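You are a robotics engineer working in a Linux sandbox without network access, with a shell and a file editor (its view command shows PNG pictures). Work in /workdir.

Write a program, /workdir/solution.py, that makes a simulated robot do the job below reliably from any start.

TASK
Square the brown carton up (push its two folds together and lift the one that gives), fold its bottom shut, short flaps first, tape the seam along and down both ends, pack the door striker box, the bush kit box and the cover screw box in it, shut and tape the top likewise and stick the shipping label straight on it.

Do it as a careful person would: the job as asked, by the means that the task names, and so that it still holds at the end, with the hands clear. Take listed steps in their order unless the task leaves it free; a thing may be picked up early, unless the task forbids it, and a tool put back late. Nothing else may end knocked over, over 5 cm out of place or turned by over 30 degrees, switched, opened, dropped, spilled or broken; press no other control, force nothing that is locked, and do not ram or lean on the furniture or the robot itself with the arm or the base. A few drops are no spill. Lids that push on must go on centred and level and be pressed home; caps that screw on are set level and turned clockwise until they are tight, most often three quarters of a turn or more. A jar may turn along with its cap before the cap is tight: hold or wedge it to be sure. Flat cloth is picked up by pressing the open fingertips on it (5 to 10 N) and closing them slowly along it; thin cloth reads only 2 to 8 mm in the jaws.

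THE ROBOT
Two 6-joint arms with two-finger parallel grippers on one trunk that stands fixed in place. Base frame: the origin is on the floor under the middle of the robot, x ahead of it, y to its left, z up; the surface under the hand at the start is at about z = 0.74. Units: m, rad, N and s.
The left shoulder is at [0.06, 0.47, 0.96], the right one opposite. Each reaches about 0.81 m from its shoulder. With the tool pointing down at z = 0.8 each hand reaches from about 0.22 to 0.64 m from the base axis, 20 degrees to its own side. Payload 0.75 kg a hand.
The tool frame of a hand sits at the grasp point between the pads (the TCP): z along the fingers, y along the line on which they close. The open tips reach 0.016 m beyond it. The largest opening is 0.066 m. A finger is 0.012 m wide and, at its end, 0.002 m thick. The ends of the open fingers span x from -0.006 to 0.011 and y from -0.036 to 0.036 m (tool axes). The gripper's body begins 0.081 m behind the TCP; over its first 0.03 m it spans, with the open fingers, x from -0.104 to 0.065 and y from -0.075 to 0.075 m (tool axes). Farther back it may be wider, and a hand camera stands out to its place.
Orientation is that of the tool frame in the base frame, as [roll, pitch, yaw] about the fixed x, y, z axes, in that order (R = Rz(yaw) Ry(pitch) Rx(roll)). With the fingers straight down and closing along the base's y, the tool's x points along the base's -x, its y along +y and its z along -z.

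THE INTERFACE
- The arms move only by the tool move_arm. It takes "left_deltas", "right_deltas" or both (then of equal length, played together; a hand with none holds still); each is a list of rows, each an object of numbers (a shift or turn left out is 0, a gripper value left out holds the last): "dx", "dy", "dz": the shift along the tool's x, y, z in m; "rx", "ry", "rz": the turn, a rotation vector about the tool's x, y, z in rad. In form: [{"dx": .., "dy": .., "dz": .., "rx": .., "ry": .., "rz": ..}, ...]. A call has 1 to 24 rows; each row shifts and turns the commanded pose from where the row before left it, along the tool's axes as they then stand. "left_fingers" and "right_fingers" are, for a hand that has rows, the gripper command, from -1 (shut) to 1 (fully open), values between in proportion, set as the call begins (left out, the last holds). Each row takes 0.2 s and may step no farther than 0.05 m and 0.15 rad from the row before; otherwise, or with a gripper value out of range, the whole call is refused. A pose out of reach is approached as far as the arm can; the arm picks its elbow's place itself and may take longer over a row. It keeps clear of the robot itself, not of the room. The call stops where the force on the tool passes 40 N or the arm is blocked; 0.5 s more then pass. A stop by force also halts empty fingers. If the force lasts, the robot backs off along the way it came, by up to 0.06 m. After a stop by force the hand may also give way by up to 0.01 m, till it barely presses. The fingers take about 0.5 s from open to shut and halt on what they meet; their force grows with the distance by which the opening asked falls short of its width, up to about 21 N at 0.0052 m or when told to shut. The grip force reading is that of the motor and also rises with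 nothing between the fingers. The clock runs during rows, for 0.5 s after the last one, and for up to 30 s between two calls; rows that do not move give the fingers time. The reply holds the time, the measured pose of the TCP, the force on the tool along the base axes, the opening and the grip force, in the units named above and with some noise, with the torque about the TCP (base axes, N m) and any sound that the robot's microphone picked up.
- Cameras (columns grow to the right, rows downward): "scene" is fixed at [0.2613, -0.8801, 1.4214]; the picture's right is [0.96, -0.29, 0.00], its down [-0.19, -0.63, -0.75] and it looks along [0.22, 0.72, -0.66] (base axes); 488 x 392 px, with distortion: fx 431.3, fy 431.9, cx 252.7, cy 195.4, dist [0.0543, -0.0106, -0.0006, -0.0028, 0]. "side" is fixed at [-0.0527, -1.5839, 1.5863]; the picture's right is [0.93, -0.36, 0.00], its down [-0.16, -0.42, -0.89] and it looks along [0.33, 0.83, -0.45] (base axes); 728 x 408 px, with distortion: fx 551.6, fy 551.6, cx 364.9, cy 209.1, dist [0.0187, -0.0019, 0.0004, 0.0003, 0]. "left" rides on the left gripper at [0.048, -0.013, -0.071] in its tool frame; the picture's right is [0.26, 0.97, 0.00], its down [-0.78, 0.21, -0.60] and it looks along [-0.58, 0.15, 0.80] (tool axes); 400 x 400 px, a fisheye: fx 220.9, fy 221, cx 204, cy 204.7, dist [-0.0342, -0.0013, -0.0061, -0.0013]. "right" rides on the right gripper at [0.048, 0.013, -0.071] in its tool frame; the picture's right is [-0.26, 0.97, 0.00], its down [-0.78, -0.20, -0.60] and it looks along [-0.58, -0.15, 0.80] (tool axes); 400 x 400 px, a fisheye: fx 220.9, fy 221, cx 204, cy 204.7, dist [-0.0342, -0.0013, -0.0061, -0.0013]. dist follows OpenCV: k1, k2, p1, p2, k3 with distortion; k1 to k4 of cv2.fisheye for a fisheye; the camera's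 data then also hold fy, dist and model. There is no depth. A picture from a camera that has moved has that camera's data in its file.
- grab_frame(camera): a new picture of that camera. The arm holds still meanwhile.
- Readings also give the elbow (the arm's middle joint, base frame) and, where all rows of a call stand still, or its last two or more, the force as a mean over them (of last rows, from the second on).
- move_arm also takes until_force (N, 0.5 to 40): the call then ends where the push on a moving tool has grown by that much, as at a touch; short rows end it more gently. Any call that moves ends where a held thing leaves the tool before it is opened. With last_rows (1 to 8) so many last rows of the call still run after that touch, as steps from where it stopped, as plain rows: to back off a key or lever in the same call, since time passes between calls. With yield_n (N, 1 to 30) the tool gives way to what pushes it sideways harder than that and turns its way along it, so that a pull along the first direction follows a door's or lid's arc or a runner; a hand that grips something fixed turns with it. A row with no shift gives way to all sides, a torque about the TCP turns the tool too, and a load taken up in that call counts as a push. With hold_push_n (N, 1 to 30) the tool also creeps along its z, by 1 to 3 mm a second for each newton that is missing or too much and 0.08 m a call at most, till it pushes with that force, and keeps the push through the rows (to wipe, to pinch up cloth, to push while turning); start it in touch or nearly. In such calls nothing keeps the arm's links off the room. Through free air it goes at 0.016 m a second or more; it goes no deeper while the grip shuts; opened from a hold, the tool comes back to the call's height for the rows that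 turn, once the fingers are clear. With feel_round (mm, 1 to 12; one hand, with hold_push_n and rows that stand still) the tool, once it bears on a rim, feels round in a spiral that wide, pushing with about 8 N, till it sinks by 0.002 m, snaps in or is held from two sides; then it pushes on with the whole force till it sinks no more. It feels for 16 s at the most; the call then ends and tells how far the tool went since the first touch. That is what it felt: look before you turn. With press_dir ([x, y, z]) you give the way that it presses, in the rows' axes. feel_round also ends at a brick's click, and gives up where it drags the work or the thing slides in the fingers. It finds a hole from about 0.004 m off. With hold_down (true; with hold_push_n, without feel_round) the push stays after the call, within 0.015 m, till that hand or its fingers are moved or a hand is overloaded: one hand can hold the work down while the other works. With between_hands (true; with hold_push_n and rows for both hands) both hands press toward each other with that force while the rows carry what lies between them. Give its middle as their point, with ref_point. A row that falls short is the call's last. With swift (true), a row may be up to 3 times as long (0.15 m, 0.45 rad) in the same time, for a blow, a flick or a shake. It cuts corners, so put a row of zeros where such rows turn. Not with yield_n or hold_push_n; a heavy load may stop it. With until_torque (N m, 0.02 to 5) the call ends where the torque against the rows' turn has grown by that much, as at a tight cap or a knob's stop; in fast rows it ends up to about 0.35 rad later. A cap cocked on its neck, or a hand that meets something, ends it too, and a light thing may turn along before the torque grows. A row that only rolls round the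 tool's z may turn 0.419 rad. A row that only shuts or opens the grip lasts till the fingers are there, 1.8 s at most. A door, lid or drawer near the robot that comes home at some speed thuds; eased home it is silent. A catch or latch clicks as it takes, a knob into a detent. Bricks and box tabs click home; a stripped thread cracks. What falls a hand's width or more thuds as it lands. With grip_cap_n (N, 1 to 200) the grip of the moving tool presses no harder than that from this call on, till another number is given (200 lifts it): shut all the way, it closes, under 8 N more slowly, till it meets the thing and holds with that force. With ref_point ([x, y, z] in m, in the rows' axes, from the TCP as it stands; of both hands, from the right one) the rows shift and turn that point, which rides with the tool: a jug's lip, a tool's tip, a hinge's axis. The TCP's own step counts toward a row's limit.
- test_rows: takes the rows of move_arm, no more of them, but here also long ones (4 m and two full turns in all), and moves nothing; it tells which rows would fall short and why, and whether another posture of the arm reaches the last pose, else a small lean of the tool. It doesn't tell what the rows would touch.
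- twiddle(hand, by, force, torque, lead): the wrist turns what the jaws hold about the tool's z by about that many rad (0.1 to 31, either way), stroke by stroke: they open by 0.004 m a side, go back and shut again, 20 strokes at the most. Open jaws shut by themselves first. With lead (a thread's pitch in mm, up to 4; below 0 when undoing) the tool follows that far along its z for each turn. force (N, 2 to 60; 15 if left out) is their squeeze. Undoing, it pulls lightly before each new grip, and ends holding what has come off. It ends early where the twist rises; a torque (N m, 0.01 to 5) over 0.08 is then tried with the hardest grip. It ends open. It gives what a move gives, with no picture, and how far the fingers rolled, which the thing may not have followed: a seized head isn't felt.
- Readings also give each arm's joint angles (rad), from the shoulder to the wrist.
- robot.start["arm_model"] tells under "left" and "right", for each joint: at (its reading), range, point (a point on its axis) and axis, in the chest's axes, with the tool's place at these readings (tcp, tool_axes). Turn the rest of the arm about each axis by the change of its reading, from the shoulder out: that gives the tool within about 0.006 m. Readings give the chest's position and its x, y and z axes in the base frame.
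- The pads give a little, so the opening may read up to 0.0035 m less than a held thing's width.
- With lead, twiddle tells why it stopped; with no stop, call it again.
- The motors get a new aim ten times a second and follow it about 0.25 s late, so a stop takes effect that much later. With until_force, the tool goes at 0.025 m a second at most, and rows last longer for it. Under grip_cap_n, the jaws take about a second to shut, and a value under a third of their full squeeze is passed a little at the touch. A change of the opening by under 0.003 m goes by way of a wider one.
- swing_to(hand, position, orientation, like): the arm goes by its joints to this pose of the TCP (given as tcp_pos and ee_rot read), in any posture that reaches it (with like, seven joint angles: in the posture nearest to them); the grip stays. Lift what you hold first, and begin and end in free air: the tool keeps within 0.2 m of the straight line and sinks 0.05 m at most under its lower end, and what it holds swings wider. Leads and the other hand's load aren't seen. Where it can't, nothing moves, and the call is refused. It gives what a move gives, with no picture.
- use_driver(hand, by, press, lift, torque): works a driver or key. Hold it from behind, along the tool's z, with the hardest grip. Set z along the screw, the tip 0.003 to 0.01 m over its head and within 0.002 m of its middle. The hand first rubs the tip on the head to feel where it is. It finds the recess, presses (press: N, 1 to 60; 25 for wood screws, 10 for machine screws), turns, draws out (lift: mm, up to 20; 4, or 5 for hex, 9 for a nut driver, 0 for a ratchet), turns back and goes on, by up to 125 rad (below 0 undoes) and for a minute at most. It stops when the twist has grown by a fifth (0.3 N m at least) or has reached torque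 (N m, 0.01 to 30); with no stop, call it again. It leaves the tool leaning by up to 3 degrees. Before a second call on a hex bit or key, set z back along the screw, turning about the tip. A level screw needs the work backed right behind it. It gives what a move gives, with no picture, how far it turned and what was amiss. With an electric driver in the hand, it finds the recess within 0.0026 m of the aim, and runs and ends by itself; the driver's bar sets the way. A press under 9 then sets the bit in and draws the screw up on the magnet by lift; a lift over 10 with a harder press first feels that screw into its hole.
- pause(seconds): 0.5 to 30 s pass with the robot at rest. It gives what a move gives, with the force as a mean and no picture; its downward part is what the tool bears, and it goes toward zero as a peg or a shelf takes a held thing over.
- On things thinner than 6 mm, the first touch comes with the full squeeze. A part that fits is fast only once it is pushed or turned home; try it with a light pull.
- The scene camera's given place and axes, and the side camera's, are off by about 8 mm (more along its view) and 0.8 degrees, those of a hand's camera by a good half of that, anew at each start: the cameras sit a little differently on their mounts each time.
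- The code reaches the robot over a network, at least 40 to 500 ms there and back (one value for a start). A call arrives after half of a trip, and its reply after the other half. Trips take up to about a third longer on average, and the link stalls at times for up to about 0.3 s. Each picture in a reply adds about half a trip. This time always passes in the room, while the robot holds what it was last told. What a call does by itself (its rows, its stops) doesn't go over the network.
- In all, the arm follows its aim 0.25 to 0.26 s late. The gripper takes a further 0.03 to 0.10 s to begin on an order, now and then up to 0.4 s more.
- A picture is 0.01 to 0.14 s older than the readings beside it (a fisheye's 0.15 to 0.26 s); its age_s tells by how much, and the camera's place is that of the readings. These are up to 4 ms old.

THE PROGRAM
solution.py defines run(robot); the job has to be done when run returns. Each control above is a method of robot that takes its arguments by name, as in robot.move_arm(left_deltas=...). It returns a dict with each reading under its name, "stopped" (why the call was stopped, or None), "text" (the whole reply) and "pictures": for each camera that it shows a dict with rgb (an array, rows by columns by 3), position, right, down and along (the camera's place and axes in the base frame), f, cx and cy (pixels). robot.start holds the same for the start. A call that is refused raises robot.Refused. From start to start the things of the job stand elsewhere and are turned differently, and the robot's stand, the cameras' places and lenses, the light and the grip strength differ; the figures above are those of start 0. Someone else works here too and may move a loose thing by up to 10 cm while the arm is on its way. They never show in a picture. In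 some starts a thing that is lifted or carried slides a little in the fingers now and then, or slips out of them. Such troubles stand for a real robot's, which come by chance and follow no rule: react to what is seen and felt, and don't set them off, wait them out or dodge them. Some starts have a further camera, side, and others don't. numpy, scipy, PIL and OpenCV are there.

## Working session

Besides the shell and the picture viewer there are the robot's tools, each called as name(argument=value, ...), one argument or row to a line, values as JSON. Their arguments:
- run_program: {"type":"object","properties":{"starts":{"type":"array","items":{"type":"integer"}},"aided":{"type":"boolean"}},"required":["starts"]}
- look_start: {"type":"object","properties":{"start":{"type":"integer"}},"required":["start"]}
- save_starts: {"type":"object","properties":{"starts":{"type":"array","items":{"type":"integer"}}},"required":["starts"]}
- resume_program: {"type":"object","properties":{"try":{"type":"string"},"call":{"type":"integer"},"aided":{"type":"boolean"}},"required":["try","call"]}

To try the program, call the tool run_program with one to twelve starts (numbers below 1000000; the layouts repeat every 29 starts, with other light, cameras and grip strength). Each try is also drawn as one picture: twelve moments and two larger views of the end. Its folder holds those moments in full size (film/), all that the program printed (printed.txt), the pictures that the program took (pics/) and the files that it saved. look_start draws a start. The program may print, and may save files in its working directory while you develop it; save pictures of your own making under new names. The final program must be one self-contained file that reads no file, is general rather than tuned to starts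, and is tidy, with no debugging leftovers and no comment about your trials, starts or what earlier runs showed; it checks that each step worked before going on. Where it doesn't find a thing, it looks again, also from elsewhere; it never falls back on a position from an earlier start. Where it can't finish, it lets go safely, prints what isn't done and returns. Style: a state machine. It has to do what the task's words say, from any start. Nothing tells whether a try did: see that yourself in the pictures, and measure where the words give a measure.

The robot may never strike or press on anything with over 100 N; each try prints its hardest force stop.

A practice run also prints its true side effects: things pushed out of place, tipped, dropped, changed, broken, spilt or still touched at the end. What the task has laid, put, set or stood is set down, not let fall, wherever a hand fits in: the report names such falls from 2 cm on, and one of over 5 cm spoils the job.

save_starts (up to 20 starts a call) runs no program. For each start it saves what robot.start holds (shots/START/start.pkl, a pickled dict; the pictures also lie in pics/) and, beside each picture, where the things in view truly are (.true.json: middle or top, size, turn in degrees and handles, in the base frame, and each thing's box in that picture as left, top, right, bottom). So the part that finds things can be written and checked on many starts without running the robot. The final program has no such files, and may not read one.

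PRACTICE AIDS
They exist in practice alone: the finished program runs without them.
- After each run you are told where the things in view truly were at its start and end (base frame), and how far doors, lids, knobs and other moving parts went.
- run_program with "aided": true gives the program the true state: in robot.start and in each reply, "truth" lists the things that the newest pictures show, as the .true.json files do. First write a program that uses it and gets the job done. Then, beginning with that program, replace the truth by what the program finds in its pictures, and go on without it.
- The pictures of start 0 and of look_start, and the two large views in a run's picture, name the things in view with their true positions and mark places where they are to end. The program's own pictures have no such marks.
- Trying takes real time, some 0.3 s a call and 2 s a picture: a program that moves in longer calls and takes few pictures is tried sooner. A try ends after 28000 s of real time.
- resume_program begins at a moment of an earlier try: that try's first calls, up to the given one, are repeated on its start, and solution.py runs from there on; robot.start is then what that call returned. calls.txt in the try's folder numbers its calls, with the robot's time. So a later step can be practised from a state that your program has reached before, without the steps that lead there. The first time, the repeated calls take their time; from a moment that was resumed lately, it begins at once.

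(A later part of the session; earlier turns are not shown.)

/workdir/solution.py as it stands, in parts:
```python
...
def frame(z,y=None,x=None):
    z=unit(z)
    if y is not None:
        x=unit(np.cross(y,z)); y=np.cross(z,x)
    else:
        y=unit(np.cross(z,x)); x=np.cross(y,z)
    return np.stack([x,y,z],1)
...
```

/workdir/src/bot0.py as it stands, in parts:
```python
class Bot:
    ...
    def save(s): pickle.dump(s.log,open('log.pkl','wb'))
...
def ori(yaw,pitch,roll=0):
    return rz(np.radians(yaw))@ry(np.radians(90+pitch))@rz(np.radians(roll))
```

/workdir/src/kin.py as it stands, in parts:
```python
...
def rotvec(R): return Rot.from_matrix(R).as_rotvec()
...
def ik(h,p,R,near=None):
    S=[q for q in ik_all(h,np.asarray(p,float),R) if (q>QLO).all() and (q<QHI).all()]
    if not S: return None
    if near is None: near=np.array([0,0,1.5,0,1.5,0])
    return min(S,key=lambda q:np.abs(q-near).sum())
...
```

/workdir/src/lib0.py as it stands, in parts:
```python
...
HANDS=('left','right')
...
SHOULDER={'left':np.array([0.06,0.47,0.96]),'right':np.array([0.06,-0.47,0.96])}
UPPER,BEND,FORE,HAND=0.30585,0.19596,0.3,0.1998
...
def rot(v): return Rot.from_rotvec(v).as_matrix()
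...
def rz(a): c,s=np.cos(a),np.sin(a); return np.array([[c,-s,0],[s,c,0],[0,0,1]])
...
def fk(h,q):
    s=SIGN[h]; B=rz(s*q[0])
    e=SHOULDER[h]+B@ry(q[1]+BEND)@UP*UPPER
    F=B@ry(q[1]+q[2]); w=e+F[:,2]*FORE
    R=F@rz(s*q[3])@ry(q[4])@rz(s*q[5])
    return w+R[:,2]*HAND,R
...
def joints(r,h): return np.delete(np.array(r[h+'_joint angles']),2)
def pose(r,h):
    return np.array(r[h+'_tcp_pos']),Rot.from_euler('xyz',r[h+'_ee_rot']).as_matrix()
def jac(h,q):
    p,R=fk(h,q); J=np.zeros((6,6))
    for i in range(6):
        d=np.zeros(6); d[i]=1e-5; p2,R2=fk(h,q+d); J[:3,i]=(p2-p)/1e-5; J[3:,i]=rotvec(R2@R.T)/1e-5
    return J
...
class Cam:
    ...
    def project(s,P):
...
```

```bash
cd /workdir; cat > src/pnp.py <<'E'
import sys; sys.path.insert(0,'/workdir/src')
from lib0 import *
from scipy.optimize import least_squares
from PIL import Image
np.set_printoptions(linewidth=220,suppress=True)
def brown(rgb):
    f=cv2.GaussianBlur(rgb.astype(np.float32),(0,0),0.7)
    return (f[...,0]-f[...,2]),f.mean(2)
def ztop(u): return np.where(u<0.04,0.7465+(u+0.11)/0.15*0.005,0.7525)
def outline(n=14):
    P=[];D=[]
    for s in(-1,1):
        for u in np.linspace(-0.1,0.25,2*n):
            if abs(u-0.04)<0.012 or abs(u-0.11)<0.01: continue
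            top=[u,s*(0.1225 if u<0.04 else 0.126),float(ztop(u))]
            bot=[u,s*(0.126 if u<0.11 else 0.1225),0.74 if u<0.11 else 0.7405+(u-0.11)/0.15*0.005]
            mid=[u,bot[1],bot[2]+0.003]
            P.append([top,mid,bot]); D.append([-s,0,0])
    for v in np.linspace(-0.115,0.115,2*n):
        if abs(abs(v)-0.05)<0.008: continue
        e=0.0 if abs(v)<0.05 else 0.003
        P.append([[-0.11+e,v,0.7465],[-0.11+e,v,0.743],[-0.11+e,v,0.74]]); D.append([0,-1,0])
        P.append([[0.26-e,v,0.7525],[0.26-e,v,0.749],[0.26-e,v,0.746]]); D.append([0,1,0])
    return np.array(P),np.array(D,float)
def fit(cam,c,yaw):
    P,D=outline(); Rc=rz(yaw); P=P@Rc.T+c; D=D@Rc.T
    B,G=brown(cam.rgb); p0,R0=cam.p.copy(),cam.R.copy(); x=np.zeros(6)
    for it,w in enumerate([22,10,5,4]):
        uv=cam.project(P); t=cam.project(P[:,0]+D*0.002)-uv[:,0]; t/=np.linalg.norm(t,axis=1)[:,None]; n=np.stack([-t[:,1],t[:,0]],1)
        k=np.argmax((uv*n[:,None]).sum(2),1); Q=P[np.arange(len(P)),k]; uv=cam.project(Q)
        s=np.arange(-w-3,w+3.1,0.25); S=(uv[:,None]+n[:,None]*s[None,:,None]).astype(np.float32)
        b=cv2.remap(B,S[...,0],S[...,1],cv2.INTER_LINEAR); g=cv2.remap(G,S[...,0],S[...,1],cv2.INTER_LINEAR)
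        d=b[:,:-8]-b[:,8:]; j=np.argmax(d[:,8:-8],1)+8; i=np.arange(len(P))
        ok=(d[i,j]>12)&(g[i,j+16]>65)&(b[i,j+16]<0.5*b[i,j-8])
        m=uv+n*s[j+4][:,None]
        def res(x):
            cam.p=p0+x[:3]; cam.R=rot(x[3:])@R0
            return np.r_[((cam.project(Q[ok])-m[ok])*n[ok]).sum(1),x[:3]/0.1,x[3:]/0.3]
        o=least_squares(res,x,loss='cauchy',f_scale=[3,1.5,0.7,0.5][it]); x=o.x; r=res(x)
    sd=np.sqrt(np.diag(np.linalg.inv(o.jac.T@o.jac)))*0.5
    return x,np.median(np.abs(r)),ok.sum(),sd,m[ok],cam.project(Q)
def run(d):
    L=[l for l in pickle.load(open(d+'/log.pkl','rb')) if l['kind']=='pic']
    t=[t for l in L for t in l['truth'] if t['name']=='brown carton'][0]
    c=np.array(t['centre'])*[1,1,0]; out=[]; ims=[]
    for l in L:
        cam=Cam(l['pic']); p0,R0=cam.p.copy(),cam.R.copy(); x,e,n,sd,m,q=fit(cam,c,np.radians(t['yaw']))
        h=l['cam']; out.append(dict(h=h,x=x,e=e,n=n,sd=sd,r=l['r'],p0=p0,R0=R0))
        im=cam.rgb.copy()
        for a in q: cv2.circle(im,tuple(np.round(a).astype(int)),1,(0,255,0),-1)
        if h in HANDS: ims.append(im)
    return out,ims
if __name__=='__main__':
    for d in sys.argv[1:]:
        out,ims=run(d); pickle.dump(out,open(d+'/pnp.pkl','wb'))
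        if d==sys.argv[1]:
          for o in out:
            h=o['h']; s=''
            if h in HANDS:
                p,R=pose(o['r'],h); dp=o['x'][:3]+(rot(o['x'][3:])-np.eye(3))@(p-o['p0'])
                s=f"q {joints(o['r'],h).round(1)} tcp {(dp*1e3).round(0)} rot_tool {np.degrees(R.T@o['x'][3:]).round(1)}"
            print(h[0],'%.2f'%o['e'],o['n'],'sd %.1f'%(o['sd'][:3].max()*1e3),(o['x'][:3]*1e3).round(0),np.degrees(o['x'][3:]).round(1),s)
          Image.fromarray(np.vstack([np.hstack(ims[i:i+4]) for i in(0,30)])).save('/workdir/v/m.png')
E
python3 src/pnp.py runs/006_start6 runs/006_start13 runs/006_start18
```

```text
s 0.21 79 sd 6.5 [-1. -5.  4.] [-0.3 -0.5  0. ] 
s 0.21 81 sd 7.8 [-45. -13.  32.] [-1.3  0.  -1.3] 
l 0.24 91 sd 1.3 [-12.  -9.   2.] [-0.9 -2.1 -2.4] q [ 1.   0.4  1.8 -0.1  0.1 -2.4] tcp [-11.  -9.   2.] rot_tool [-1.9  1.   2.5]
l 0.18 86 sd 1.5 [-16.  -9.  -1.] [-0.5 -1.2 -3.2] q [ 1.3  0.4  1.7 -1.   0.4 -2.1] tcp [-15. -11.  -1.] rot_tool [-1.8  1.7  2.4]
l 0.23 82 sd 1.2 [-11.  -9.   1.] [-0.9 -2.2 -2.1] q [ 1.3  0.9  0.8 -0.6  1.  -2.1] tcp [ -9. -10.   1.] rot_tool [-1.3  2.3  1.8]
l 0.17 87 sd 1.5 [-15. -10.  -2.] [-0.6 -1.4 -3.1] q [ 1.4  0.7  1.3 -1.1  0.8 -1.7] tcp [-14. -12.  -1.] rot_tool [-2.1  1.9  2. ]
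l 0.23 77 sd 1.2 [-6. -7. -3.] [-0.8 -2.6 -0.8] q [ 1.   0.8  0.8  0.1  1.1 -1.3] tcp [-5. -7. -2.] rot_tool [-2.2  0.6  1.7]
l 0.16 77 sd 1.1 [-8. -9. -1.] [-1.2 -1.8 -2.7] q [ 1.2  0.7  1.2 -0.5  0.7 -1. ] tcp [ -9. -11.   1.] rot_tool [-2.6 -0.8  2.2]
l 0.21 97 sd 1.8 [-11.  -9.  -0.] [-0.8 -0.9 -3.5] q [ 1.3  0.2  1.8 -1.   0.6 -0.8] tcp [-13. -10.   0.] rot_tool [-2.6 -1.4  2.2]
l 0.24 98 sd 2.4 [-3. -5. -5.] [-0.7 -2.6 -0.4] q [ 0.9  0.5  1.   0.2  1.3 -0.7] tcp [-2. -6. -3.] rot_tool [-2.3 -0.7  1.3]
l 0.11 74 sd 1.2 [ -9. -10.  -1.] [-1.1 -1.5 -3.1] q [ 1.3  0.8  1.2 -0.8  0.8 -0.6] tcp [-11. -12.   1.] rot_tool [-2.5 -1.6  2. ]
l 0.20 87 sd 2.5 [-5. -7. -6.] [-0.5 -2.7  0.2] q [ 0.9  0.8  0.5  0.3  1.5 -0.4] tcp [-3. -7. -4.] rot_tool [-2.3 -1.3  0.9]
l 0.21 84 sd 1.5 [-13. -10.  -4.] [-0.4 -0.4 -3.8] q [ 1.4  0.6  1.6 -1.4  0.7 -0.4] tcp [-16. -12.  -4.] rot_tool [-2.5 -2.1  2. ]
l 0.22 93 sd 1.0 [ -7.  -4. -10.] [ 1.6 -2.3 -0.2] q [ 0.7  0.6  1.5  1.2  0.8 -0.3] tcp [-5. -2. -9.] rot_tool [-1.9 -1.   1.9]
l 0.18 80 sd 1.5 [-5. -8. -4.] [-1.1 -2.7 -1.2] q [ 1.1  0.6  1.1 -0.   1.  -0.2] tcp [-4. -9. -1.] rot_tool [-1.7 -2.   1.8]
l 0.20 80 sd 1.4 [ -9. -10.  -3.] [-1.4 -1.9 -2.8] q [ 1.3  0.6  1.4 -0.7  0.8 -0. ] tcp [-11. -13.  -1.] rot_tool [-1.5 -2.7  2. ]
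l 0.21 95 sd 1.2 [-10.  -3. -11.] [ 2.1 -1.9 -0.4] q [0.6 0.5 1.7 1.5 0.8 0.1] tcp [ -8.  -0. -12.] rot_tool [-1.4 -1.7  1.8]
l 0.21 94 sd 1.4 [ -8.  -3. -11.] [ 2.  -2.  -0.3] q [0.6 0.5 1.7 1.3 0.8 0.5] tcp [ -5.  -1. -12.] rot_tool [-0.7 -2.1  1.8]
l 0.19 90 sd 1.2 [-7. -4. -6.] [ 0.9 -2.8 -0.4] q [1.  0.4 1.8 1.2 0.1 0.5] tcp [-4. -3. -3.] rot_tool [ 0.7 -1.4  2.5]
l 0.06 93 sd 1.1 [-6. -4. -6.] [-0.1 -3.  -0.5] q [0.9 0.5 1.5 0.7 0.5 0.9] tcp [-3. -5. -3.] rot_tool [ 1.1 -1.5  2.4]
l 0.18 98 sd 2.1 [ -5.  -6. -11.] [ 0.7 -2.3  0.9] q [0.6 0.9 0.6 0.8 1.5 1. ] tcp [ -2.  -5. -11.] rot_tool [ 0.3 -2.4  0.8]
l 0.22 94 sd 2.0 [-6. -5. -5.] [ 0.3 -2.8 -0. ] q [0.8 0.3 1.5 0.6 0.7 1.4] tcp [-2. -5. -3.] rot_tool [ 1.5 -1.4  2. ]
l 0.20 93 sd 1.2 [-9. -3. -7.] [ 1.7 -2.4 -0.2] q [0.7 0.6 1.5 1.3 0.6 2. ] tcp [ -7.  -1. -10.] rot_tool [ 1.9 -0.6  2.1]
l 0.24 98 sd 2.1 [-12.  -5.  -1.] [-1.1 -2.7 -1.7] q [ 1.1  0.2  1.8 -0.1  0.3  2.4] tcp [-8. -8.  1.] rot_tool [1.7 1.5 2.5]
r 0.21 97 sd 2.1 [-3.  1.  1.] [-2.1 -0.9  1. ] q [ 0.1  0.1  1.5  0.4  1.5 -2.5] tcp [-3. -1. -1.] rot_tool [-1.5  1.5 -1.3]
r 0.19 78 sd 1.9 [-4.  3.  4.] [-1.  -1.9  1.7] q [ 0.6  0.3  1.5 -0.   1.2 -2.5] tcp [-2.  1.  3.] rot_tool [-0.8  1.8 -1.8]
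r 0.16 55 sd 1.5 [-3.  5.  3.] [-1.3 -1.5  2. ] q [ 0.5  0.5  1.5  0.2  1.2 -2.4] tcp [-2.  2.  1.] rot_tool [-1.1  1.6 -2.1]
r 0.19 87 sd 2.0 [-3.  2.  4.] [-1.2 -1.7  1.6] q [ 0.5  0.   1.7  0.   1.1 -2.3] tcp [-2.  0.  2.] rot_tool [-0.4  1.6 -2. ]
r 0.22 82 sd 2.5 [-5.  3.  6.] [-0.3 -1.9  2.2] q [ 0.9 -0.1  2.  -0.4  1.  -2.3] tcp [-2.  2.  5.] rot_tool [ 0.3  1.9 -2.2]
r 0.04 54 sd 1.1 [-4.  6.  5.] [-0.8 -1.9  1.9] q [ 0.7  0.6  1.3 -0.1  1.4 -2.1] tcp [-2.  4.  3.] rot_tool [-0.3  2.4 -1.5]
r 0.21 82 sd 1.3 [-3.  0. -0.] [-1.7 -1.   1.7] q [ 0.   0.3  1.7  0.6  1.3 -2. ] tcp [-5. -1. -3.] rot_tool [-0.5  1.9 -1.8]
r 0.21 78 sd 1.2 [-6.  9.  7.] [ 0.1 -0.7  2.8] q [ 1.2  0.3  1.9 -0.8  1.1 -1.9] tcp [-4. 10.  7.] rot_tool [ 1.1  1.9 -1.9]
r 0.16 46 sd 2.3 [-2.  5.  2.] [-0.9 -1.9  2. ] q [ 0.4  0.4  1.6  0.3  1.  -1.4] tcp [-3.  5.  1.] rot_tool [ 1.2  1.3 -2.3]
r 0.05 66 sd 1.1 [-3.  9.  4.] [ 0.2 -1.3  2.9] q [ 0.9  0.3  1.8 -0.5  1.  -1.1] tcp [-3.  9.  5.] rot_tool [ 2.2  0.4 -2.4]
r 0.19 65 sd 1.8 [-2.  2.  2.] [-0.3 -2.1  1.9] q [ 0.6  0.3  1.5  0.1  1.3 -1.1] tcp [-1.  2.  2.] rot_tool [ 2.   0.4 -2. ]
r 0.21 85 sd 2.6 [-0.  2.  2.] [-0.8 -2.   1.2] q [ 0.5  0.   1.7  0.1  1.3 -1. ] tcp [0. 2. 2.] rot_tool [ 1.9  0.5 -1.5]
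r 0.21 85 sd 1.4 [-2.  2.  1.] [-2.  -2.   1.9] q [ 0.3 -0.3  2.6  0.9  0.5 -0.8] tcp [-2.  3.  3.] rot_tool [ 1.1 -0.3 -3.2]
r 0.19 98 sd 1.7 [-4. -0. -4.] [-2.6  0.6  2.3] q [-0.7  0.   2.5  1.   1.4 -0.6] tcp [-6. -1. -6.] rot_tool [ 3.2  0.8 -1.3]
r 0.17 93 sd 1.1 [-2.  2. -1.] [-1.7 -2.3  1.4] q [ 0.2 -0.1  2.1  0.4  1.1 -0.5] tcp [-1.  1.  0.] rot_tool [ 2.1 -0.5 -2.4]
r 0.18 80 sd 2.6 [1. 5. 4.] [ 0.4 -2.   2. ] q [ 1.   0.1  1.6 -0.3  1.4 -0.4] tcp [2. 7. 6.] rot_tool [ 2.1 -1.3 -1.4]
r 0.20 69 sd 1.7 [-3.  8.  5.] [ 0.9 -0.9  3.5] q [ 1.2  0.3  1.9 -0.8  1.1 -0.1] tcp [-4. 12.  6.] rot_tool [ 2.2 -2.3 -1.9]
r 0.19 79 sd 1.8 [-2.  6. -3.] [-2.  -2.4  0.6] q [0.3 0.7 1.  0.4 1.8 0.3] tcp [ 1.  4. -2.] rot_tool [ 2.3 -2.2 -0.5]
r 0.14 70 sd 0.7 [-3.  4. -4.] [-2.1 -2.1  1.4] q [0.3 0.7 1.3 0.5 1.5 0.6] tcp [ 1.  1. -4.] rot_tool [ 1.6 -2.6 -1.3]
r 0.17 78 sd 1.4 [-6.  4. -6.] [-3.  -1.2  1.9] q [-0.   0.4  1.9  0.9  1.2  0.9] tcp [-5. -1. -7.] rot_tool [ 0.7 -3.  -2.1]
r 0.18 82 sd 1.0 [-3.  7.  4.] [-0.2 -2.5  2.8] q [ 1.1  0.4  1.6 -0.5  1.3  1.8] tcp [ 1. 10.  7.] rot_tool [-2.2 -2.5 -1.7]
r 0.16 64 sd 1.4 [-5.  5.  0.] [-2.5 -0.9  2.4] q [0.3 0.1 2.3 1.  0.5 2.4] tcp [-6.  1. -2.] rot_tool [-1.5 -0.9 -3.1]
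```

View /workdir/v/m.png

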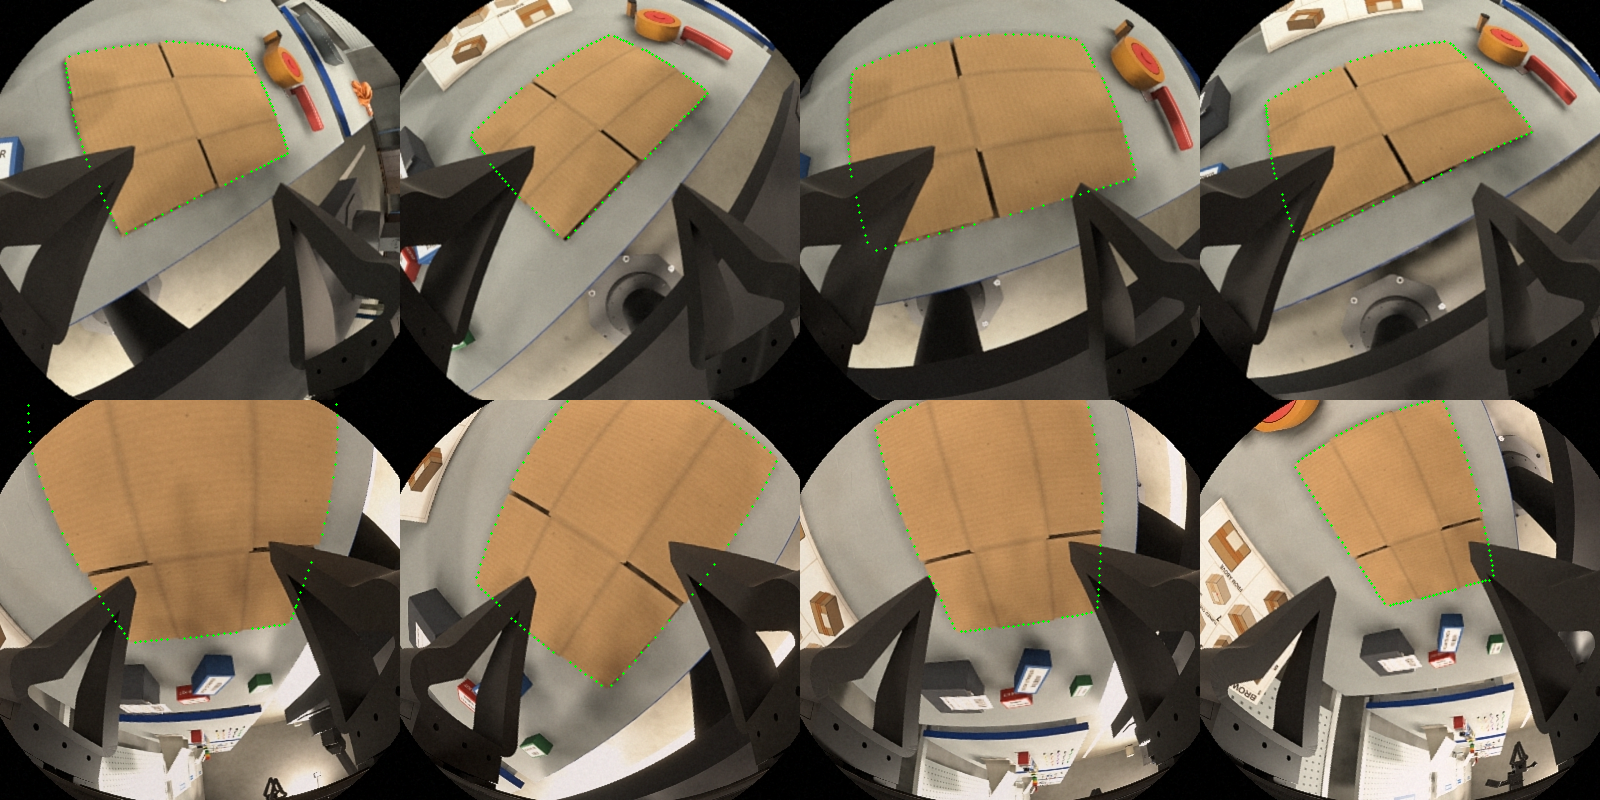

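```bash
cd /workdir; cat > src/fitcal.py <<'E'
import sys; sys.path.insert(0,'/workdir/src')
from lib0 import *
np.set_printoptions(linewidth=220,suppress=True)
def skew(v): return np.array([[0,-v[2],v[1]],[v[2],0,-v[0]],[-v[1],v[0],0]])
def grav(h,q):
    J=jac(h,q); p,R=fk(h,q); c=p-R[:,2]*0.11
    Jc=J[:3]-skew(c-p)@J[3:]; t=-Jc[2]*9.8*0.9
    t[2]+=9.8*0.8*0.17*np.sin(q[1]+q[2]); t[1]+=9.8*(0.8*0.17*np.sin(q[1]+q[2])+(0.8*0.306+0.8*0.2)*np.sin(q[1]+BEND))
    return t
def cols(h,o,kinds):
    q=joints(o['r'],h); p,R=fk(h,q); J=jac(h,q); Jc=np.vstack([J[:3]-skew(o['p0']-p)@J[3:],J[3:]]); C=[]
    g=grav(h,q)
    for k in kinds:
        if k=='off': C.append(Jc*np.pi/180)
        if k=='mp': C.append(np.vstack([R,np.zeros((3,3))])*1e-3)
        if k=='mr': C.append(np.vstack([np.zeros((3,3)),R])[:,:2]*np.pi/180)
        if k=='g': C.append((Jc*g)[:,1:5]*np.pi/180)
        if k=='s': C.append((Jc*np.tanh(g/0.05))[:,3:5]*np.pi/180)
        if k=='bp': C.append(np.vstack([np.eye(3),np.zeros((3,3))])*1e-3)
        if k=='br': C.append(np.vstack([-skew(o['p0']-SHOULDER[h]),np.eye(3)])[:,:2]*np.pi/180)
    return np.hstack(C)
W=np.array([1e3]*3+[57.3*5]*3)
if __name__=='__main__':
  for kinds in[('off','mp','mr'),('off','mp','mr','g'),('off','mp','mr','s'),('off','mp','mr','bp','br'),('off','mp','mr','g','s')]:
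    print(kinds)
    for s in(6,13,18):
        O=pickle.load(open(f'/workdir/runs/006_start{s}/pnp.pkl','rb'))
        for h in HANDS:
            S=[o for o in O if o['h']==h and o['n']>70 and o['e']<0.35 and o['sd'][:3].max()<0.003]
            A=np.vstack([cols(h,o,kinds)*W[:,None] for o in S]); y=np.concatenate([o['x']*W for o in S])
            x=np.linalg.lstsq(A,y,rcond=None)[0]; r=(y-A@x).reshape(-1,6)
            print(s,h[0],len(S),'rms mm %.1f deg %.2f'%(r[:,:3].std(),r[:,3:].std()/5),x.round(1))
E
python3 src/fitcal.py
```

```text
('off', 'mp', 'mr')
6 l 22 rms mm 1.5 deg 0.27 [ 1.3  0.   0.5 -2.2 -2.4  0.4 -0.3  0.4  0.6  0.3 -0. ]
6 r 14 rms mm 1.3 deg 0.18 [ 1.1 -0.4  0.5 -2.3 -1.3 -0.1 -1.3  1.6 -1.8 -0.1 -0.6]
13 l 22 rms mm 1.3 deg 0.33 [-0.3  1.1 -1.3 -1.7  2.7  2.5  5.9 -1.1 -0.9 -0.1 -0.4]
13 r 15 rms mm 1.6 deg 0.29 [ 0.1  0.6 -1.  -1.5  1.8 -1.2 -4.6 -1.7  1.9  0.3 -0.7]
18 l 21 rms mm 1.3 deg 0.36 [-0.9  0.5 -0.5  0.7  1.6 -0.2 -2.   5.3  5.3 -0.6  0.3]
18 r 15 rms mm 1.5 deg 0.25 [-0.4  0.4 -0.9 -0.4  1.7 -3.1 -2.1 -4.  -0.1 -0.1 -0.1]
('off', 'mp', 'mr', 'g')
6 l 22 rms mm 1.4 deg 0.27 [ 1.2 -0.  -0.2 -2.2 -2.4  0.4 -0.3  0.4  0.5  0.3 -0.   0.   0.2  0.2 -0.4]
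6 r 14 rms mm 1.3 deg 0.14 [ 1.2 -0.7 -0.  -2.3 -1.3 -0.  -1.2  1.4 -1.6 -0.1 -0.6  0.   0.1  0.6  0. ]
13 l 22 rms mm 1.2 deg 0.33 [-0.3  1.2  0.3 -1.7  2.8  2.5  5.9 -1.2 -0.9 -0.1 -0.4 -0.  -0.4 -0.   0. ]
13 r 15 rms mm 1.6 deg 0.29 [ 0.1  1.1 -0.4 -1.5  1.9 -1.2 -4.7 -1.5  2.   0.4 -0.7 -0.1 -0.2 -0.   0.5]
18 l 21 rms mm 1.2 deg 0.36 [-0.9  1.1 -0.6  0.8  1.6 -0.2 -1.8  5.2  4.9 -0.6  0.3 -0.1 -0.  -0.  -0.6]
18 r 15 rms mm 1.4 deg 0.25 [-0.4  0.9 -0.4 -0.4  1.8 -3.2 -2.  -3.8  0.1 -0.2 -0.1 -0.1 -0.1  0.2  0.4]
('off', 'mp', 'mr', 's')
6 l 22 rms mm 1.5 deg 0.28 [ 1.2  0.   0.5 -2.2 -2.4  0.4 -0.3  0.3  0.6  0.3 -0.   0.1 -0.1]
6 r 14 rms mm 1.3 deg 0.14 [ 1.1 -0.4  0.4 -2.3 -1.3 -0.1 -1.3  1.6 -1.6 -0.1 -0.6  0.2  0. ]
13 l 22 rms mm 1.3 deg 0.33 [-0.3  1.1 -1.3 -1.7  2.8  2.5  5.9 -1.1 -1.1 -0.1 -0.4 -0.  -0.1]
13 r 15 rms mm 1.6 deg 0.29 [ 0.1  0.6 -1.  -1.5  1.9 -1.2 -4.6 -1.7  2.   0.4 -0.6 -0.   0.1]
18 l 21 rms mm 1.3 deg 0.36 [-0.9  0.5 -0.5  0.7  1.6 -0.2 -1.9  5.2  5.  -0.6  0.3 -0.  -0.2]
18 r 15 rms mm 1.4 deg 0.24 [-0.4  0.4 -0.9 -0.4  1.8 -3.1 -2.1 -4.   0.1 -0.1 -0.1  0.1  0.1]
('off', 'mp', 'mr', 'bp', 'br')
6 l 22 rms mm 0.7 deg 0.09 [ 0.7  0.6 -0.3 -2.1 -2.1 -0.2 -0.4 -0.2  0.5  0.1 -0.2 -7.1 -0.4 -3.8 -0.4  0. ]
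6 r 14 rms mm 0.8 deg 0.13 [ 0.8 -0.3 -0.3 -2.5 -1.  -0.3 -1.6  1.6 -0.3 -0.1 -0.6 -4.7  1.1  0.7  0.   0.6]
13 l 22 rms mm 0.7 deg 0.10 [ 0.3  0.2 -0.4 -2.2  2.6  3.   6.3 -1.5 -2.9  0.2 -0.4  7.3 -1.2 -1.6  0.   0.5]
13 r 15 rms mm 0.6 deg 0.12 [ 0.5 -0.4  0.3 -1.6  1.3 -1.  -5.  -1.5  1.1  0.3 -0.6  6.4  0.3  2.7 -0.   0.5]
18 l 21 rms mm 0.7 deg 0.11 [-0.2  0.   0.   0.3  1.7  0.4 -1.3  5.1  1.5 -0.3  0.1  8.  -0.9 -6.6 -0.4  0.2]
18 r 15 rms mm 0.5 deg 0.10 [-0.  -0.4 -0.1 -0.6  1.5 -2.9 -1.5 -3.8 -1.4 -0.2 -0.3  4.7  0.6  0.9  0.   0.7]
('off', 'mp', 'mr', 'g', 's')
6 l 22 rms mm 1.4 deg 0.27 [ 1.2 -0.  -0.2 -2.2 -2.4  0.4 -0.3  0.4  0.5  0.3 -0.   0.   0.2  0.5 -0.4 -0.1  0. ]
6 r 14 rms mm 1.3 deg 0.14 [ 1.2 -0.7 -0.  -2.3 -1.3 -0.  -1.2  1.4 -1.6 -0.1 -0.6  0.   0.1  0.9  0.  -0.1 -0. ]
13 l 22 rms mm 1.2 deg 0.33 [-0.3  1.2  0.2 -1.7  2.8  2.5  6.  -1.2 -0.9 -0.1 -0.4 -0.  -0.4  0.   0.5 -0.  -0.2]
13 r 15 rms mm 1.6 deg 0.29 [ 0.1  1.1 -0.4 -1.5  1.9 -1.2 -4.7 -1.5  2.1  0.4 -0.7 -0.1 -0.2  0.1  0.4 -0.   0. ]
18 l 21 rms mm 1.2 deg 0.35 [-0.9  1.1 -0.6  0.8  1.6 -0.2 -1.7  5.2  4.8 -0.6  0.3 -0.1  0.   0.5 -0.3 -0.2 -0.1]
18 r 15 rms mm 1.4 deg 0.25 [-0.4  0.9 -0.4 -0.4  1.8 -3.2 -2.  -3.8  0.1 -0.2 -0.1 -0.1 -0.1  0.6  0.4 -0.1 -0. ]
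```

```bash
cd /workdir
python3 - <<'E'
import sys; sys.path.insert(0,'/workdir/src')
from fitcal import *
for s in(6,13,18):
    L=pickle.load(open(f'/workdir/runs/006_start{s}/log.pkl','rb'))
    for h in HANDS:
        E=[];G=[];D=[]; prev=None
        for i,l in enumerate(L):
            if l['kind']=='pic' and l['cam']==h:
                m=L[i-1]; q=joints(m['r'],h); qc=ik(h,*m['cmd'][h],q)
                if prev is not None and abs(q[4])>0.3: E.append(q-qc); G.append(grav(h,q)); D.append(qc-prev)
                prev=qc
        E,G,D=map(np.array,(E,G,D)); o=''
        for j in range(6):
            k=np.abs(D[:,j])>0.03; A=np.stack([G[k,j],-np.sign(D[k,j])],1); x=np.linalg.lstsq(A,E[k,j],rcond=1e-4)[0]
            o+=' | g %.1f f %.1f sd %.1f'%(x[0]*1e3,x[1]*1e3,(E[k,j]-A@x).std()*1e3)
        print(s,h[0],o)
# nonlinear calibration for development
from scipy.optimize import least_squares
cal={}
for s in(6,13,18):
    O=pickle.load(open(f'/workdir/runs/006_start{s}/pnp.pkl','rb'))
    for h in HANDS:
        S=[o for o in O if o['h']==h and o['n']>50 and o['e']<0.35 and o['sd'][:3].max()<0.003]
        def res(x):
            out=[]
            for o in S:
                q=joints(o['r'],h); p,R=pose(o['r'],h); mp=R.T@(o['p0']-p); mR=R.T@o['R0']; q=ik(h,p,R,q)
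                p,R=fk(h,q+x[:6]); B=rot([x[9],x[10],0]); p=SHOULDER[h]+x[6:9]+B@(p-SHOULDER[h]); R=B@R
                out.append(np.r_[p+R@(mp+x[11:14])-o['p0']-o['x'][:3],rotvec(R@rot([x[14],x[15],0])@mR@(rot(o['x'][3:])@o['R0']).T)]*W)
            return np.concatenate(out)
        o=least_squares(res,np.zeros(16)); cal[s,h]=o.x; print(s,h,o.fun.std().round(2),(o.x*1e3).round(1))
        if s==6:
            M=[(pose(o['r'],h)[1].T@(o['p0']-pose(o['r'],h)[0]),rotvec(pose(o['r'],h)[1].T@o['R0'])) for o in S]; print(np.mean(M,0).round(4),np.std(M,0).round(4))
pickle.dump(cal,open('/workdir/cal.pkl','wb'))
E
```

```text
6 l  | g -0.0 f 3.1 sd 1.5 | g 2.5 f 13.7 sd 2.0 | g 2.2 f 9.2 sd 4.2 | g 3.5 f 4.2 sd 5.3 | g 12.8 f 3.3 sd 3.9 | g 0.0 f 3.3 sd 7.1
6 r  | g 0.0 f 3.7 sd 1.8 | g 2.5 f 10.2 sd 2.8 | g 2.3 f 5.8 sd 3.0 | g 9.7 f 2.9 sd 3.0 | g 7.6 f 1.2 sd 2.7 | g -0.0 f 5.9 sd 3.7
13 l  | g -0.0 f 4.2 sd 1.8 | g 2.4 f 13.9 sd 2.2 | g 2.7 f 7.7 sd 3.9 | g 7.4 f 3.5 sd 4.4 | g 6.5 f 1.6 sd 4.1 | g 0.0 f 5.6 sd 4.1
13 r  | g -0.0 f 3.8 sd 1.2 | g 2.4 f 10.7 sd 1.9 | g 2.4 f 8.4 sd 1.8 | g 9.0 f 2.7 sd 2.9 | g 7.1 f 2.2 sd 2.2 | g -0.0 f 4.6 sd 2.6
18 l  | g 0.0 f 4.1 sd 2.0 | g 2.4 f 10.4 sd 4.9 | g 2.2 f 5.7 sd 2.4 | g 11.2 f 1.5 sd 3.1 | g 8.9 f 2.0 sd 2.9 | g 0.0 f 4.4 sd 2.7
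18 r  | g -0.0 f 3.2 sd 2.1 | g 2.4 f 10.3 sd 3.4 | g 2.7 f 8.5 sd 2.4 | g 10.5 f 1.5 sd 2.2 | g 9.8 f 2.3 sd 2.0 | g 0.0 f 3.8 sd 3.4
6 left 0.59 [ 11.5  10.1  -4.7 -37.8 -35.9  -2.1  -7.1  -0.2  -3.5  -7.2   0.1  -0.4  -0.2   1.    1.1  -3.4]
[[ 0.0481 -0.0127 -0.0707]
 [-0.5438 -0.4187  1.2638]] [[0.0006 0.0007 0.0002]
 [0.001  0.001  0.0009]]
6 right 0.77 [ 14.   -7.   -4.  -44.5 -18.8  -5.3  -4.4   1.2   1.1   0.4   9.9  -1.4   1.3  -0.2  -2.   -9.7]
[[ 0.048   0.0128 -0.07  ]
 [-0.4482 -0.5825  1.7582]] [[0.0006 0.0006 0.0003]
 [0.0011 0.0008 0.0006]]
13 left 0.58 [  5.1   3.7  -7.7 -36.7  45.   50.7   7.   -1.3  -1.5   0.3   9.    6.4  -1.3  -2.5   3.5  -6.1]
13 right 0.64 [  8.2  -8.7   6.6 -27.5  22.4 -16.9   6.6   0.6   2.2  -0.9   7.7  -5.1  -1.7   0.7   5.1 -10.2]
18 left 0.65 [-3.5  2.8 -1.7  4.7 29.6  6.8  7.4 -0.3 -5.8 -7.8  3.4 -1.5  5.   2.  -5.7  2.6]
18 right 0.65 [  1.2  -9.   -0.7 -11.7  25.3 -48.7   4.8   0.7   0.9  -0.9  10.7  -1.6  -4.1  -1.2  -4.6  -4.3]
```

```bash
cd /workdir; cat > src/a_kin.py <<'E'
import cv2
import numpy as np
from scipy.optimize import least_squares
from scipy.spatial.transform import Rotation

LEFT, RIGHT = HANDS = ('left', 'right')
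X, Y, Z = np.eye(3)
DEG = np.pi / 180
BENCH = 0.74


class Trouble(Exception):
    """A step did not come out as it has to."""


# ---------------------------------------------------------------- geometry

def vec(*v):
    return np.array(v, float)


def norm(v):
    return float(np.linalg.norm(v))


def unit(v):
    return np.asarray(v, float) / norm(v)


def wrap(a, period=2 * np.pi):
    return (a + period / 2) % period - period / 2


def rot(v):
    return Rotation.from_rotvec(v).as_matrix()


def rotvec(R):
    return Rotation.from_matrix(R).as_rotvec()


def rx(a):
    c, s = np.cos(a), np.sin(a)
    return np.array([[1, 0, 0], [0, c, -s], [0, s, c]])


def ry(a):
    c, s = np.cos(a), np.sin(a)
    return np.array([[c, 0, s], [0, 1, 0], [-s, 0, c]])


def rz(a):
    c, s = np.cos(a), np.sin(a)
    return np.array([[c, -s, 0], [s, c, 0], [0, 0, 1]])


def axes(z, x=None, y=None):
    """The rotation with this z whose x (or y) is nearest to the one given."""
    z = unit(z)
    y = unit(np.cross(z, x if y is None else np.cross(y, z)))
    return np.stack([np.cross(y, z), y, z], 1)


def aim(heading, dip, roll=0):
    """Tool axes from degrees; at roll 0 the jaws close level and the hand camera is underneath."""
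    return rz(heading * DEG) @ ry((90 + dip) * DEG) @ rz(roll * DEG)


class Pose:
    """A frame. `a @ b` chains two of them, `a(points)` maps points out of it."""

    def __init__(self, p=(0, 0, 0), R=None):
        self.p = np.array(p, float)
        self.R = np.eye(3) if R is None else R

    def __matmul__(self, other):
        return Pose(self.p + self.R @ other.p, self.R @ other.R)

    def __call__(self, *points):
        return np.asarray(points[0] if len(points) == 1 else points, float) @ self.R.T + self.p

    def __add__(self, shift):
        return Pose(self.p + shift, self.R)

    @property
    def inv(self):
        return Pose(-self.R.T @ self.p, self.R.T)

    @property
    def yaw(self):
        return float(np.arctan2(self.R[1, 0], self.R[0, 0]))

    def toward(self, other, share):
        turn = rotvec(self.R.T @ other.R)
        return Pose(self.p + (other.p - self.p) * share, self.R @ rot(turn * share))

    def apart(self, other):
        return norm(self.p - other.p), norm(rotvec(self.R.T @ other.R))


def put(point, where, R):
    """The frame with axes R that has its own `point` at `where`."""
    return Pose(np.asarray(where, float) - R @ np.asarray(point, float), R)


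def on_bench(x, y, yaw):
    return Pose((x, y, BENCH), rz(yaw))


# ---------------------------------------------------------------- arms

UPPER_ARM, ELBOW_SET, FOREARM, HAND = 0.30585, 0.19596, 0.3, 0.1998
JOINT_MIN = vec(-3.054, -1.815, 0.035, -3.054, -1.8326, -3.054)
JOINT_MAX = vec(3.054, 1.2217, 3.1067, 3.054, 2.199, 3.054)
GIVE = vec(2.4, 2.4, 2.4, 9, 8, 9) * 1e-3           # rad that a joint yields per N m
STICTION = vec(3.7, 11, 7.5, 3, 2, 4.5) * 1e-3      # rad that a moving joint trails by
LENS = {LEFT: Pose((0.048, -0.0128, -0.0705), rot([-0.5438, -0.4187, 1.2638])),
        RIGHT: Pose((0.048, 0.0128, -0.0705), rot([-0.4482, -0.5825, 1.7582]))}


class Arm:
    """Kinematics of one arm. `errors` holds 6 joint zeros, the shift (3) and lean (2) of its
    foot and the shift (3) and lean (2) of its camera; with them, poses are true ones."""

    def __init__(self, side):
        self.side = side
        self.sign = 1.0 if side == RIGHT else -1.0
        self.shoulder = vec(0.06, -0.47 * self.sign, 0.96)
        self.set_errors(np.zeros(16))

    def set_errors(self, e):
        self.errors = e.copy()
        self.zeros = e[:6].copy()
        self.foot = put(self.shoulder, self.shoulder + e[6:9], rx(e[9]) @ ry(e[10]))
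        self.lens = Pose(LENS[self.side].p + e[11:14], rx(e[14]) @ ry(e[15]) @ LENS[self.side].R)

    def chain(self, q):
        """Elbow, wrist, the six joint axes and the tool, as the motors reckon them."""
        base = rz(self.sign * q[0])
        elbow = self.shoulder + base @ ry(q[1] + ELBOW_SET)[:, 2] * UPPER_ARM
        fore = base @ ry(q[1] + q[2]) @ rz(self.sign * q[3])
        wrist = elbow + fore[:, 2] * FOREARM
        R = fore @ ry(q[4]) @ rz(self.sign * q[5])
        s = self.sign
        joints = np.array([s * Z, base[:, 1], base[:, 1], s * fore[:, 2], fore[:, 1], s * R[:, 2]])
        return elbow, wrist, joints, Pose(wrist + R[:, 2] * HAND, R)

    def read_pose(self, q):
        return self.chain(q)[3]

    def true_pose(self, q):
        return self.foot @ self.read_pose(q + self.zeros)

    def jacobian(self, q, point=(0, 0, 0)):
        elbow, wrist, joints, tool = self.chain(q)
        pivots = np.array([self.shoulder, self.shoulder, elbow, wrist, wrist, wrist])
        return np.vstack([np.cross(joints, tool(point) - pivots).T, joints.T])

    def postures(self, pose):
        """Both wrist postures for a pose as the motors reckon it."""
        d = pose.p - pose.R[:, 2] * HAND - self.shoulder
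        c = (d @ d - UPPER_ARM ** 2 - FOREARM ** 2) / (2 * UPPER_ARM * FOREARM)
        if abs(c) > 1:
            return []
        bend, heading = np.arccos(c), np.arctan2(d[1], d[0])
        lean = np.arctan2(np.hypot(d[0], d[1]), d[2]) - np.arctan2(FOREARM * np.sin(bend), UPPER_ARM + FOREARM * c)
        M, s = (rz(heading) @ ry(lean + bend)).T @ pose.R, self.sign
        return [vec(s * heading, lean - ELBOW_SET, bend + ELBOW_SET, s * np.arctan2(k * M[1, 2], k * M[0, 2]),
                    k * np.arccos(np.clip(M[2, 2], -1, 1)), s * np.arctan2(k * M[2, 1], -k * M[2, 0]))
                for k in (1, -1)]

    def solutions(self, pose):
        """Joint readings that give a true pose, clear of the joints' ends and of full stretch."""
        found = [q - self.zeros for q in self.postures(self.foot.inv @ pose)]
        return [q for q in found if (q > JOINT_MIN + 0.05).all() and (q < JOINT_MAX - 0.05).all() and q[2] > 0.42]

    def solve(self, pose, near=vec(0, 0, 1.5, 0, 1.5, 0)):
        return min(self.solutions(pose), key=lambda q: np.abs(q - near).sum(), default=None)

    def sag(self, q, load):
        """How far the joints yield to the arm's weight and to a load (kg, its middle in tool axes)."""
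        torque = -9.8 * (0.9 * self.jacobian(q, (0, 0, -0.11))[2] + load[0] * self.jacobian(q, load[1])[2])
        forearm = 1.33 * np.sin(q[1] + q[2])
        return GIVE * (torque + vec(0, forearm + 3.97 * np.sin(q[1] + ELBOW_SET), forearm, 0, 0, 0))

E
cat > src/b_move.py <<'E'

class Hand(Arm):
    """An arm in use: what it reads, where it is meant to be and what it was last told."""

    def __init__(self, side, reply):
        super().__init__(side)
        self.load = (0.0, np.zeros(3))
        self.trim = np.zeros(6)
        self.trail = np.zeros(6)
        self.read(reply)
        self.goal, self.told = self.q.copy(), self.reading

    def read(self, reply):
        s = self.side
        self.reading = Pose(reply[s + '_tcp_pos'], Rotation.from_euler('xyz', reply[s + '_ee_rot']).as_matrix())
        q = np.delete(np.array(reply[s + '_joint angles'], float), 2)
        J = self.jacobian(q)[:3]
        self.q = q + J.T @ np.linalg.solve(J @ J.T + 0.01 * np.eye(3), self.reading.p - self.read_pose(q).p)
        self.gap = reply[s + '_finger_gap']
        self.force = np.array(reply[s + '_contact_force'], float)

    @property
    def at(self):
        return self.true_pose(self.q)

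    @property
    def aim(self):
        return self.true_pose(self.goal)

    def command(self, q):
        """The pose to ask for so that the joints, moving on from their last goal, come to rest at q."""
        self.trail = np.clip(self.trail + (q - self.goal) / 0.002, -1, 1)
        self.goal = q
        return self.read_pose(q - self.sag(q, self.load) + STICTION * self.trail + self.trim)


class Body:
    """Moves the two hands along paths of true poses."""

    def __init__(self, robot):
        self.robot = robot
        self.reply = robot.start
        self.hands = {side: Hand(side, robot.start) for side in HANDS}
        self.left, self.right = self.hands[LEFT], self.hands[RIGHT]

    def take(self, reply, moved):
        self.reply = reply
        for hand in self.hands.values():
            hand.read(reply)
        if reply['stopped']:
            for hand in moved:
                hand.goal, hand.told, hand.trim = hand.q.copy(), hand.reading, np.zeros(6)

    def play(self, tracks, grips=None, **options):
        """Runs joint tracks ({hand: [q, ...]}, of one length); False if the robot stopped on the way."""
        poses = {hand: [hand.told] + [hand.command(q) for q in track] for hand, track in tracks.items()}
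        rows = {hand: [] for hand in tracks}
        for i in range(1, len(next(iter(poses.values())))):
            parts = max(int(max(d / 0.049, a / 0.148)) + 1 for d, a in (p[i - 1].apart(p[i]) for p in poses.values()))
            for hand, p in poses.items():
                for k in range(parts):
                    step = p[i - 1].toward(p[i], k / parts).inv @ p[i - 1].toward(p[i], (k + 1) / parts)
                    values = map(float, [*step.p, *rotvec(step.R)])
                    rows[hand].append(dict(zip(('dx', 'dy', 'dz', 'rx', 'ry', 'rz'), values)))
        for hand, gap in (grips or {}).items():
            options[hand.side + '_fingers'] = float(np.clip(gap / 0.033 - 1, -1, 1))
        for hand, p in poses.items():
            hand.told = p[-1]
        for i in range(0, len(next(iter(rows.values()))), 24):
            deltas = {hand.side + '_deltas': r[i:i + 24] for hand, r in rows.items()}
            self.take(self.robot.move_arm(**deltas, **options), tracks)
            if self.reply['stopped']:
                return False
        return True

    def tracks(self, paths, speed):
        """Joint tracks that follow straight lines through the given poses."""
        paths = {hand: [hand.aim] + (p if isinstance(p, list) else [p]) for hand, p in paths.items()}
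        tracks = {hand: [hand.goal] for hand in paths}
        for i in range(1, len(next(iter(paths.values())))):
            spans = [p[i - 1].apart(p[i]) for p in paths.values()]
            count = max(int(max(d / (0.2 * speed), a / min(0.14, 1.6 * speed)) - 1e-6) + 1 for d, a in spans)
            for hand, p in paths.items():
                for k in range(count):
                    pose = p[i - 1].toward(p[i], (k + 1) / count)
                    q = hand.solve(pose, tracks[hand][-1])
                    if q is None or np.abs(q - tracks[hand][-1]).max() > 1.0:
                        raise Trouble(f'the {hand.side} hand cannot follow its path at {pose.p.round(3)}')
                    tracks[hand].append(q)
        return {hand: track[1:] for hand, track in tracks.items()}

    def move(self, paths, speed=0.15, grips=None, **options):
        return self.play(self.tracks(paths, speed), grips, **options)

    def grip(self, grips, rows=3, **options):
        return self.play({hand: [hand.goal] * rows for hand in grips}, grips, **options)

    def turn_joints(self, goals, grips=None):
        """Goes by the joints, in free air."""
        count = 1
        for hand, q in goals.items():
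            hand.trim = np.zeros(6)
            poses = [hand.read_pose(hand.goal + (q - hand.goal) * s) for s in np.linspace(0, 1, 9)]
            need = max(max(d / 0.045, a / 0.14) for d, a in (a.apart(b) for a, b in zip(poses, poses[1:])))
            count = max(count, int(8 * need) + 1, int(np.abs(q - hand.goal).max() / 0.2) + 1)
        shares = np.arange(1, count + 1) / count
        return self.play({hand: [hand.goal + (q - hand.goal) * s for s in shares] for hand, q in goals.items()}, grips)

    def swing(self, hand, q):
        hand.trim = np.zeros(6)
        before = hand.goal, hand.trail
        pose = hand.command(q)
        try:
            reply = self.robot.swing_to(hand=hand.side, position=pose.p.tolist(), like=np.insert(q, 2, 0).tolist(),
                                        orientation=Rotation.from_matrix(pose.R).as_euler('xyz').tolist())
        except self.robot.Refused as refusal:
            hand.goal, hand.trail = before
            raise Trouble(str(refusal))
        hand.told = pose
        self.take(reply, [hand])

    def settle(self, *hands):
        """Takes out what is left of the servo error of hands that touch nothing."""
        for _ in range(2):
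            off = [hand for hand in hands if hand.at.apart(hand.aim)[0] > 0.0015]
            if not off:
                break
            for hand in off:
                hand.trim += np.clip(hand.goal - hand.q, -0.02, 0.02)
            self.play({hand: [hand.goal] for hand in off})

E
cat > src/dev.py <<'E'

import pickle, time
np.set_printoptions(linewidth=200, suppress=True)
def tr(r,tag=''):
    T=r.get('truth') or []; o=[]
    for t in sorted(T,key=lambda t:t['name']):
        n=t['name']
        if 'now' in t: o.append(''.join(w[0] for w in n.split()[2:])+'=%g'%t['now'])
        elif n in('brown carton','red tape gun'): o.append(f"{n.split()[-1]} {t['centre']} y{t['yaw']:g} t{t['tilt']}")
        elif 'tape' in n: o.append(str(t))
    print('   T',tag,' '.join(o))
class Dev(Body):
    verbose=True
    def __init__(s,robot,start=None):
        super().__init__(robot); s.log=[]; s.t=time.time()
        if start is not None:
            cal=pickle.load(open('/workdir/cal.pkl','rb'))
            for h in HANDS: s.hands[h].set_errors(cal[start,h])
    def take(s,reply,moved):
        aims={h:h.aim for h in moved}
        super().take(reply,moved)
        extra=[l for l in reply['text'].split('\n') if not l.startswith(('t:','left_','right_','chest','right joints','left joints','stops so far'))]
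        if s.verbose or extra:
            for h in moved:
                print(h.side[0],reply['t'],'r%.0f'%(time.time()-s.t),aims[h].p.round(3),'e',((h.at.p-aims[h].p)*1e3).round(0),(rotvec(h.at.R@aims[h].R.T)/DEG).round(0),'F',h.force.round(0),'g%.1f'%(h.gap*1e3),extra or '')
    def to(s,hand,pose,near=None):
        q=hand.solve(pose) if near is None else hand.solve(pose,near)
        if q is None: raise Trouble(f'no ik {hand.side} {pose.p}')
        s.swing(hand,q)
    def pic(s,*cams):
        for c in cams:
            r=s.robot.grab_frame(camera=c); s.log.append(dict(kind='pic',cam=c,pic=r['pictures'][c],truth=r.get('truth'),q={k:h.q for k,h in s.hands.items()},errors={k:h.errors for k,h in s.hands.items()},gap={k:h.gap for k,h in s.hands.items()}))
        tr(r,'pic'); pickle.dump(s.log,open('log.pkl','wb')); return r
E
cat > mk.sh <<'E'
#!/bin/bash
cd /workdir; cat src/a_kin.py src/b_move.py src/dev.py - > solution.py
cat >> solution.py <<'X'
_run=run
def run(robot):
    import sys,traceback
    o=sys.stdout; sys.stdout=open('out.txt','w',buffering=1)
    try: _run(robot)
    except Exception: traceback.print_exc(file=sys.stdout); traceback.print_exc(file=o)
    finally: sys.stdout=o
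X
E
./mk.sh <<'E'
def run(robot):
    b=Dev(robot,13); L,R=b.left,b.right
    RL=aim(-90,55); RR=aim(90,70)
    tip=vec(0.006,0,0.016)
    b.to(L,put(tip,[0.44,0.0,0.85],RL)); b.to(R,put(tip,[0.44,-0.405,0.85],RR))
    for z in [0.76,0.748,0.745,0.742,0.739,0.736,0.742]:
        b.move({L:put(tip,[0.44,0.0,z],RL),R:put(tip,[0.44,-0.405,z],RR)})
    b.pic('scene')
    for d in [0.005,0.008,0.011,0.014]:
        b.move({L:put(tip,[0.44,0.0-d,0.742],RL),R:put(tip,[0.44,-0.405+d,0.742],RR)}); tr(b.reply)
    for a in [5,10,20,30,45,60,75,90]:
        rad=0.152-0.025*a/90
        b.move({R:put(tip,[0.44,-0.24-rad*np.cos(a*DEG),0.742+rad*np.sin(a*DEG)],aim(90,70-a*0.4))},0.05); tr(b.reply)
        if a in(20,90): b.pic('side','scene')
    top=R.aim
    for over in [0,0.03,0.05,0.07]:
        if over: b.move({R:[top,top+vec(0,over,-over*over*4)],L:[put(tip,[0.44,-0.012,0.742],aim(-90,42))]*2},0.05); tr(b.reply,'over')
        b.move({R:[top,top+vec(0,-0.11,0)]},0.05); tr(b.reply,'rel')
        tr(robot.pause(seconds=3),'3s')
    b.pic('side','scene')
E
```

```text
(no output)
```

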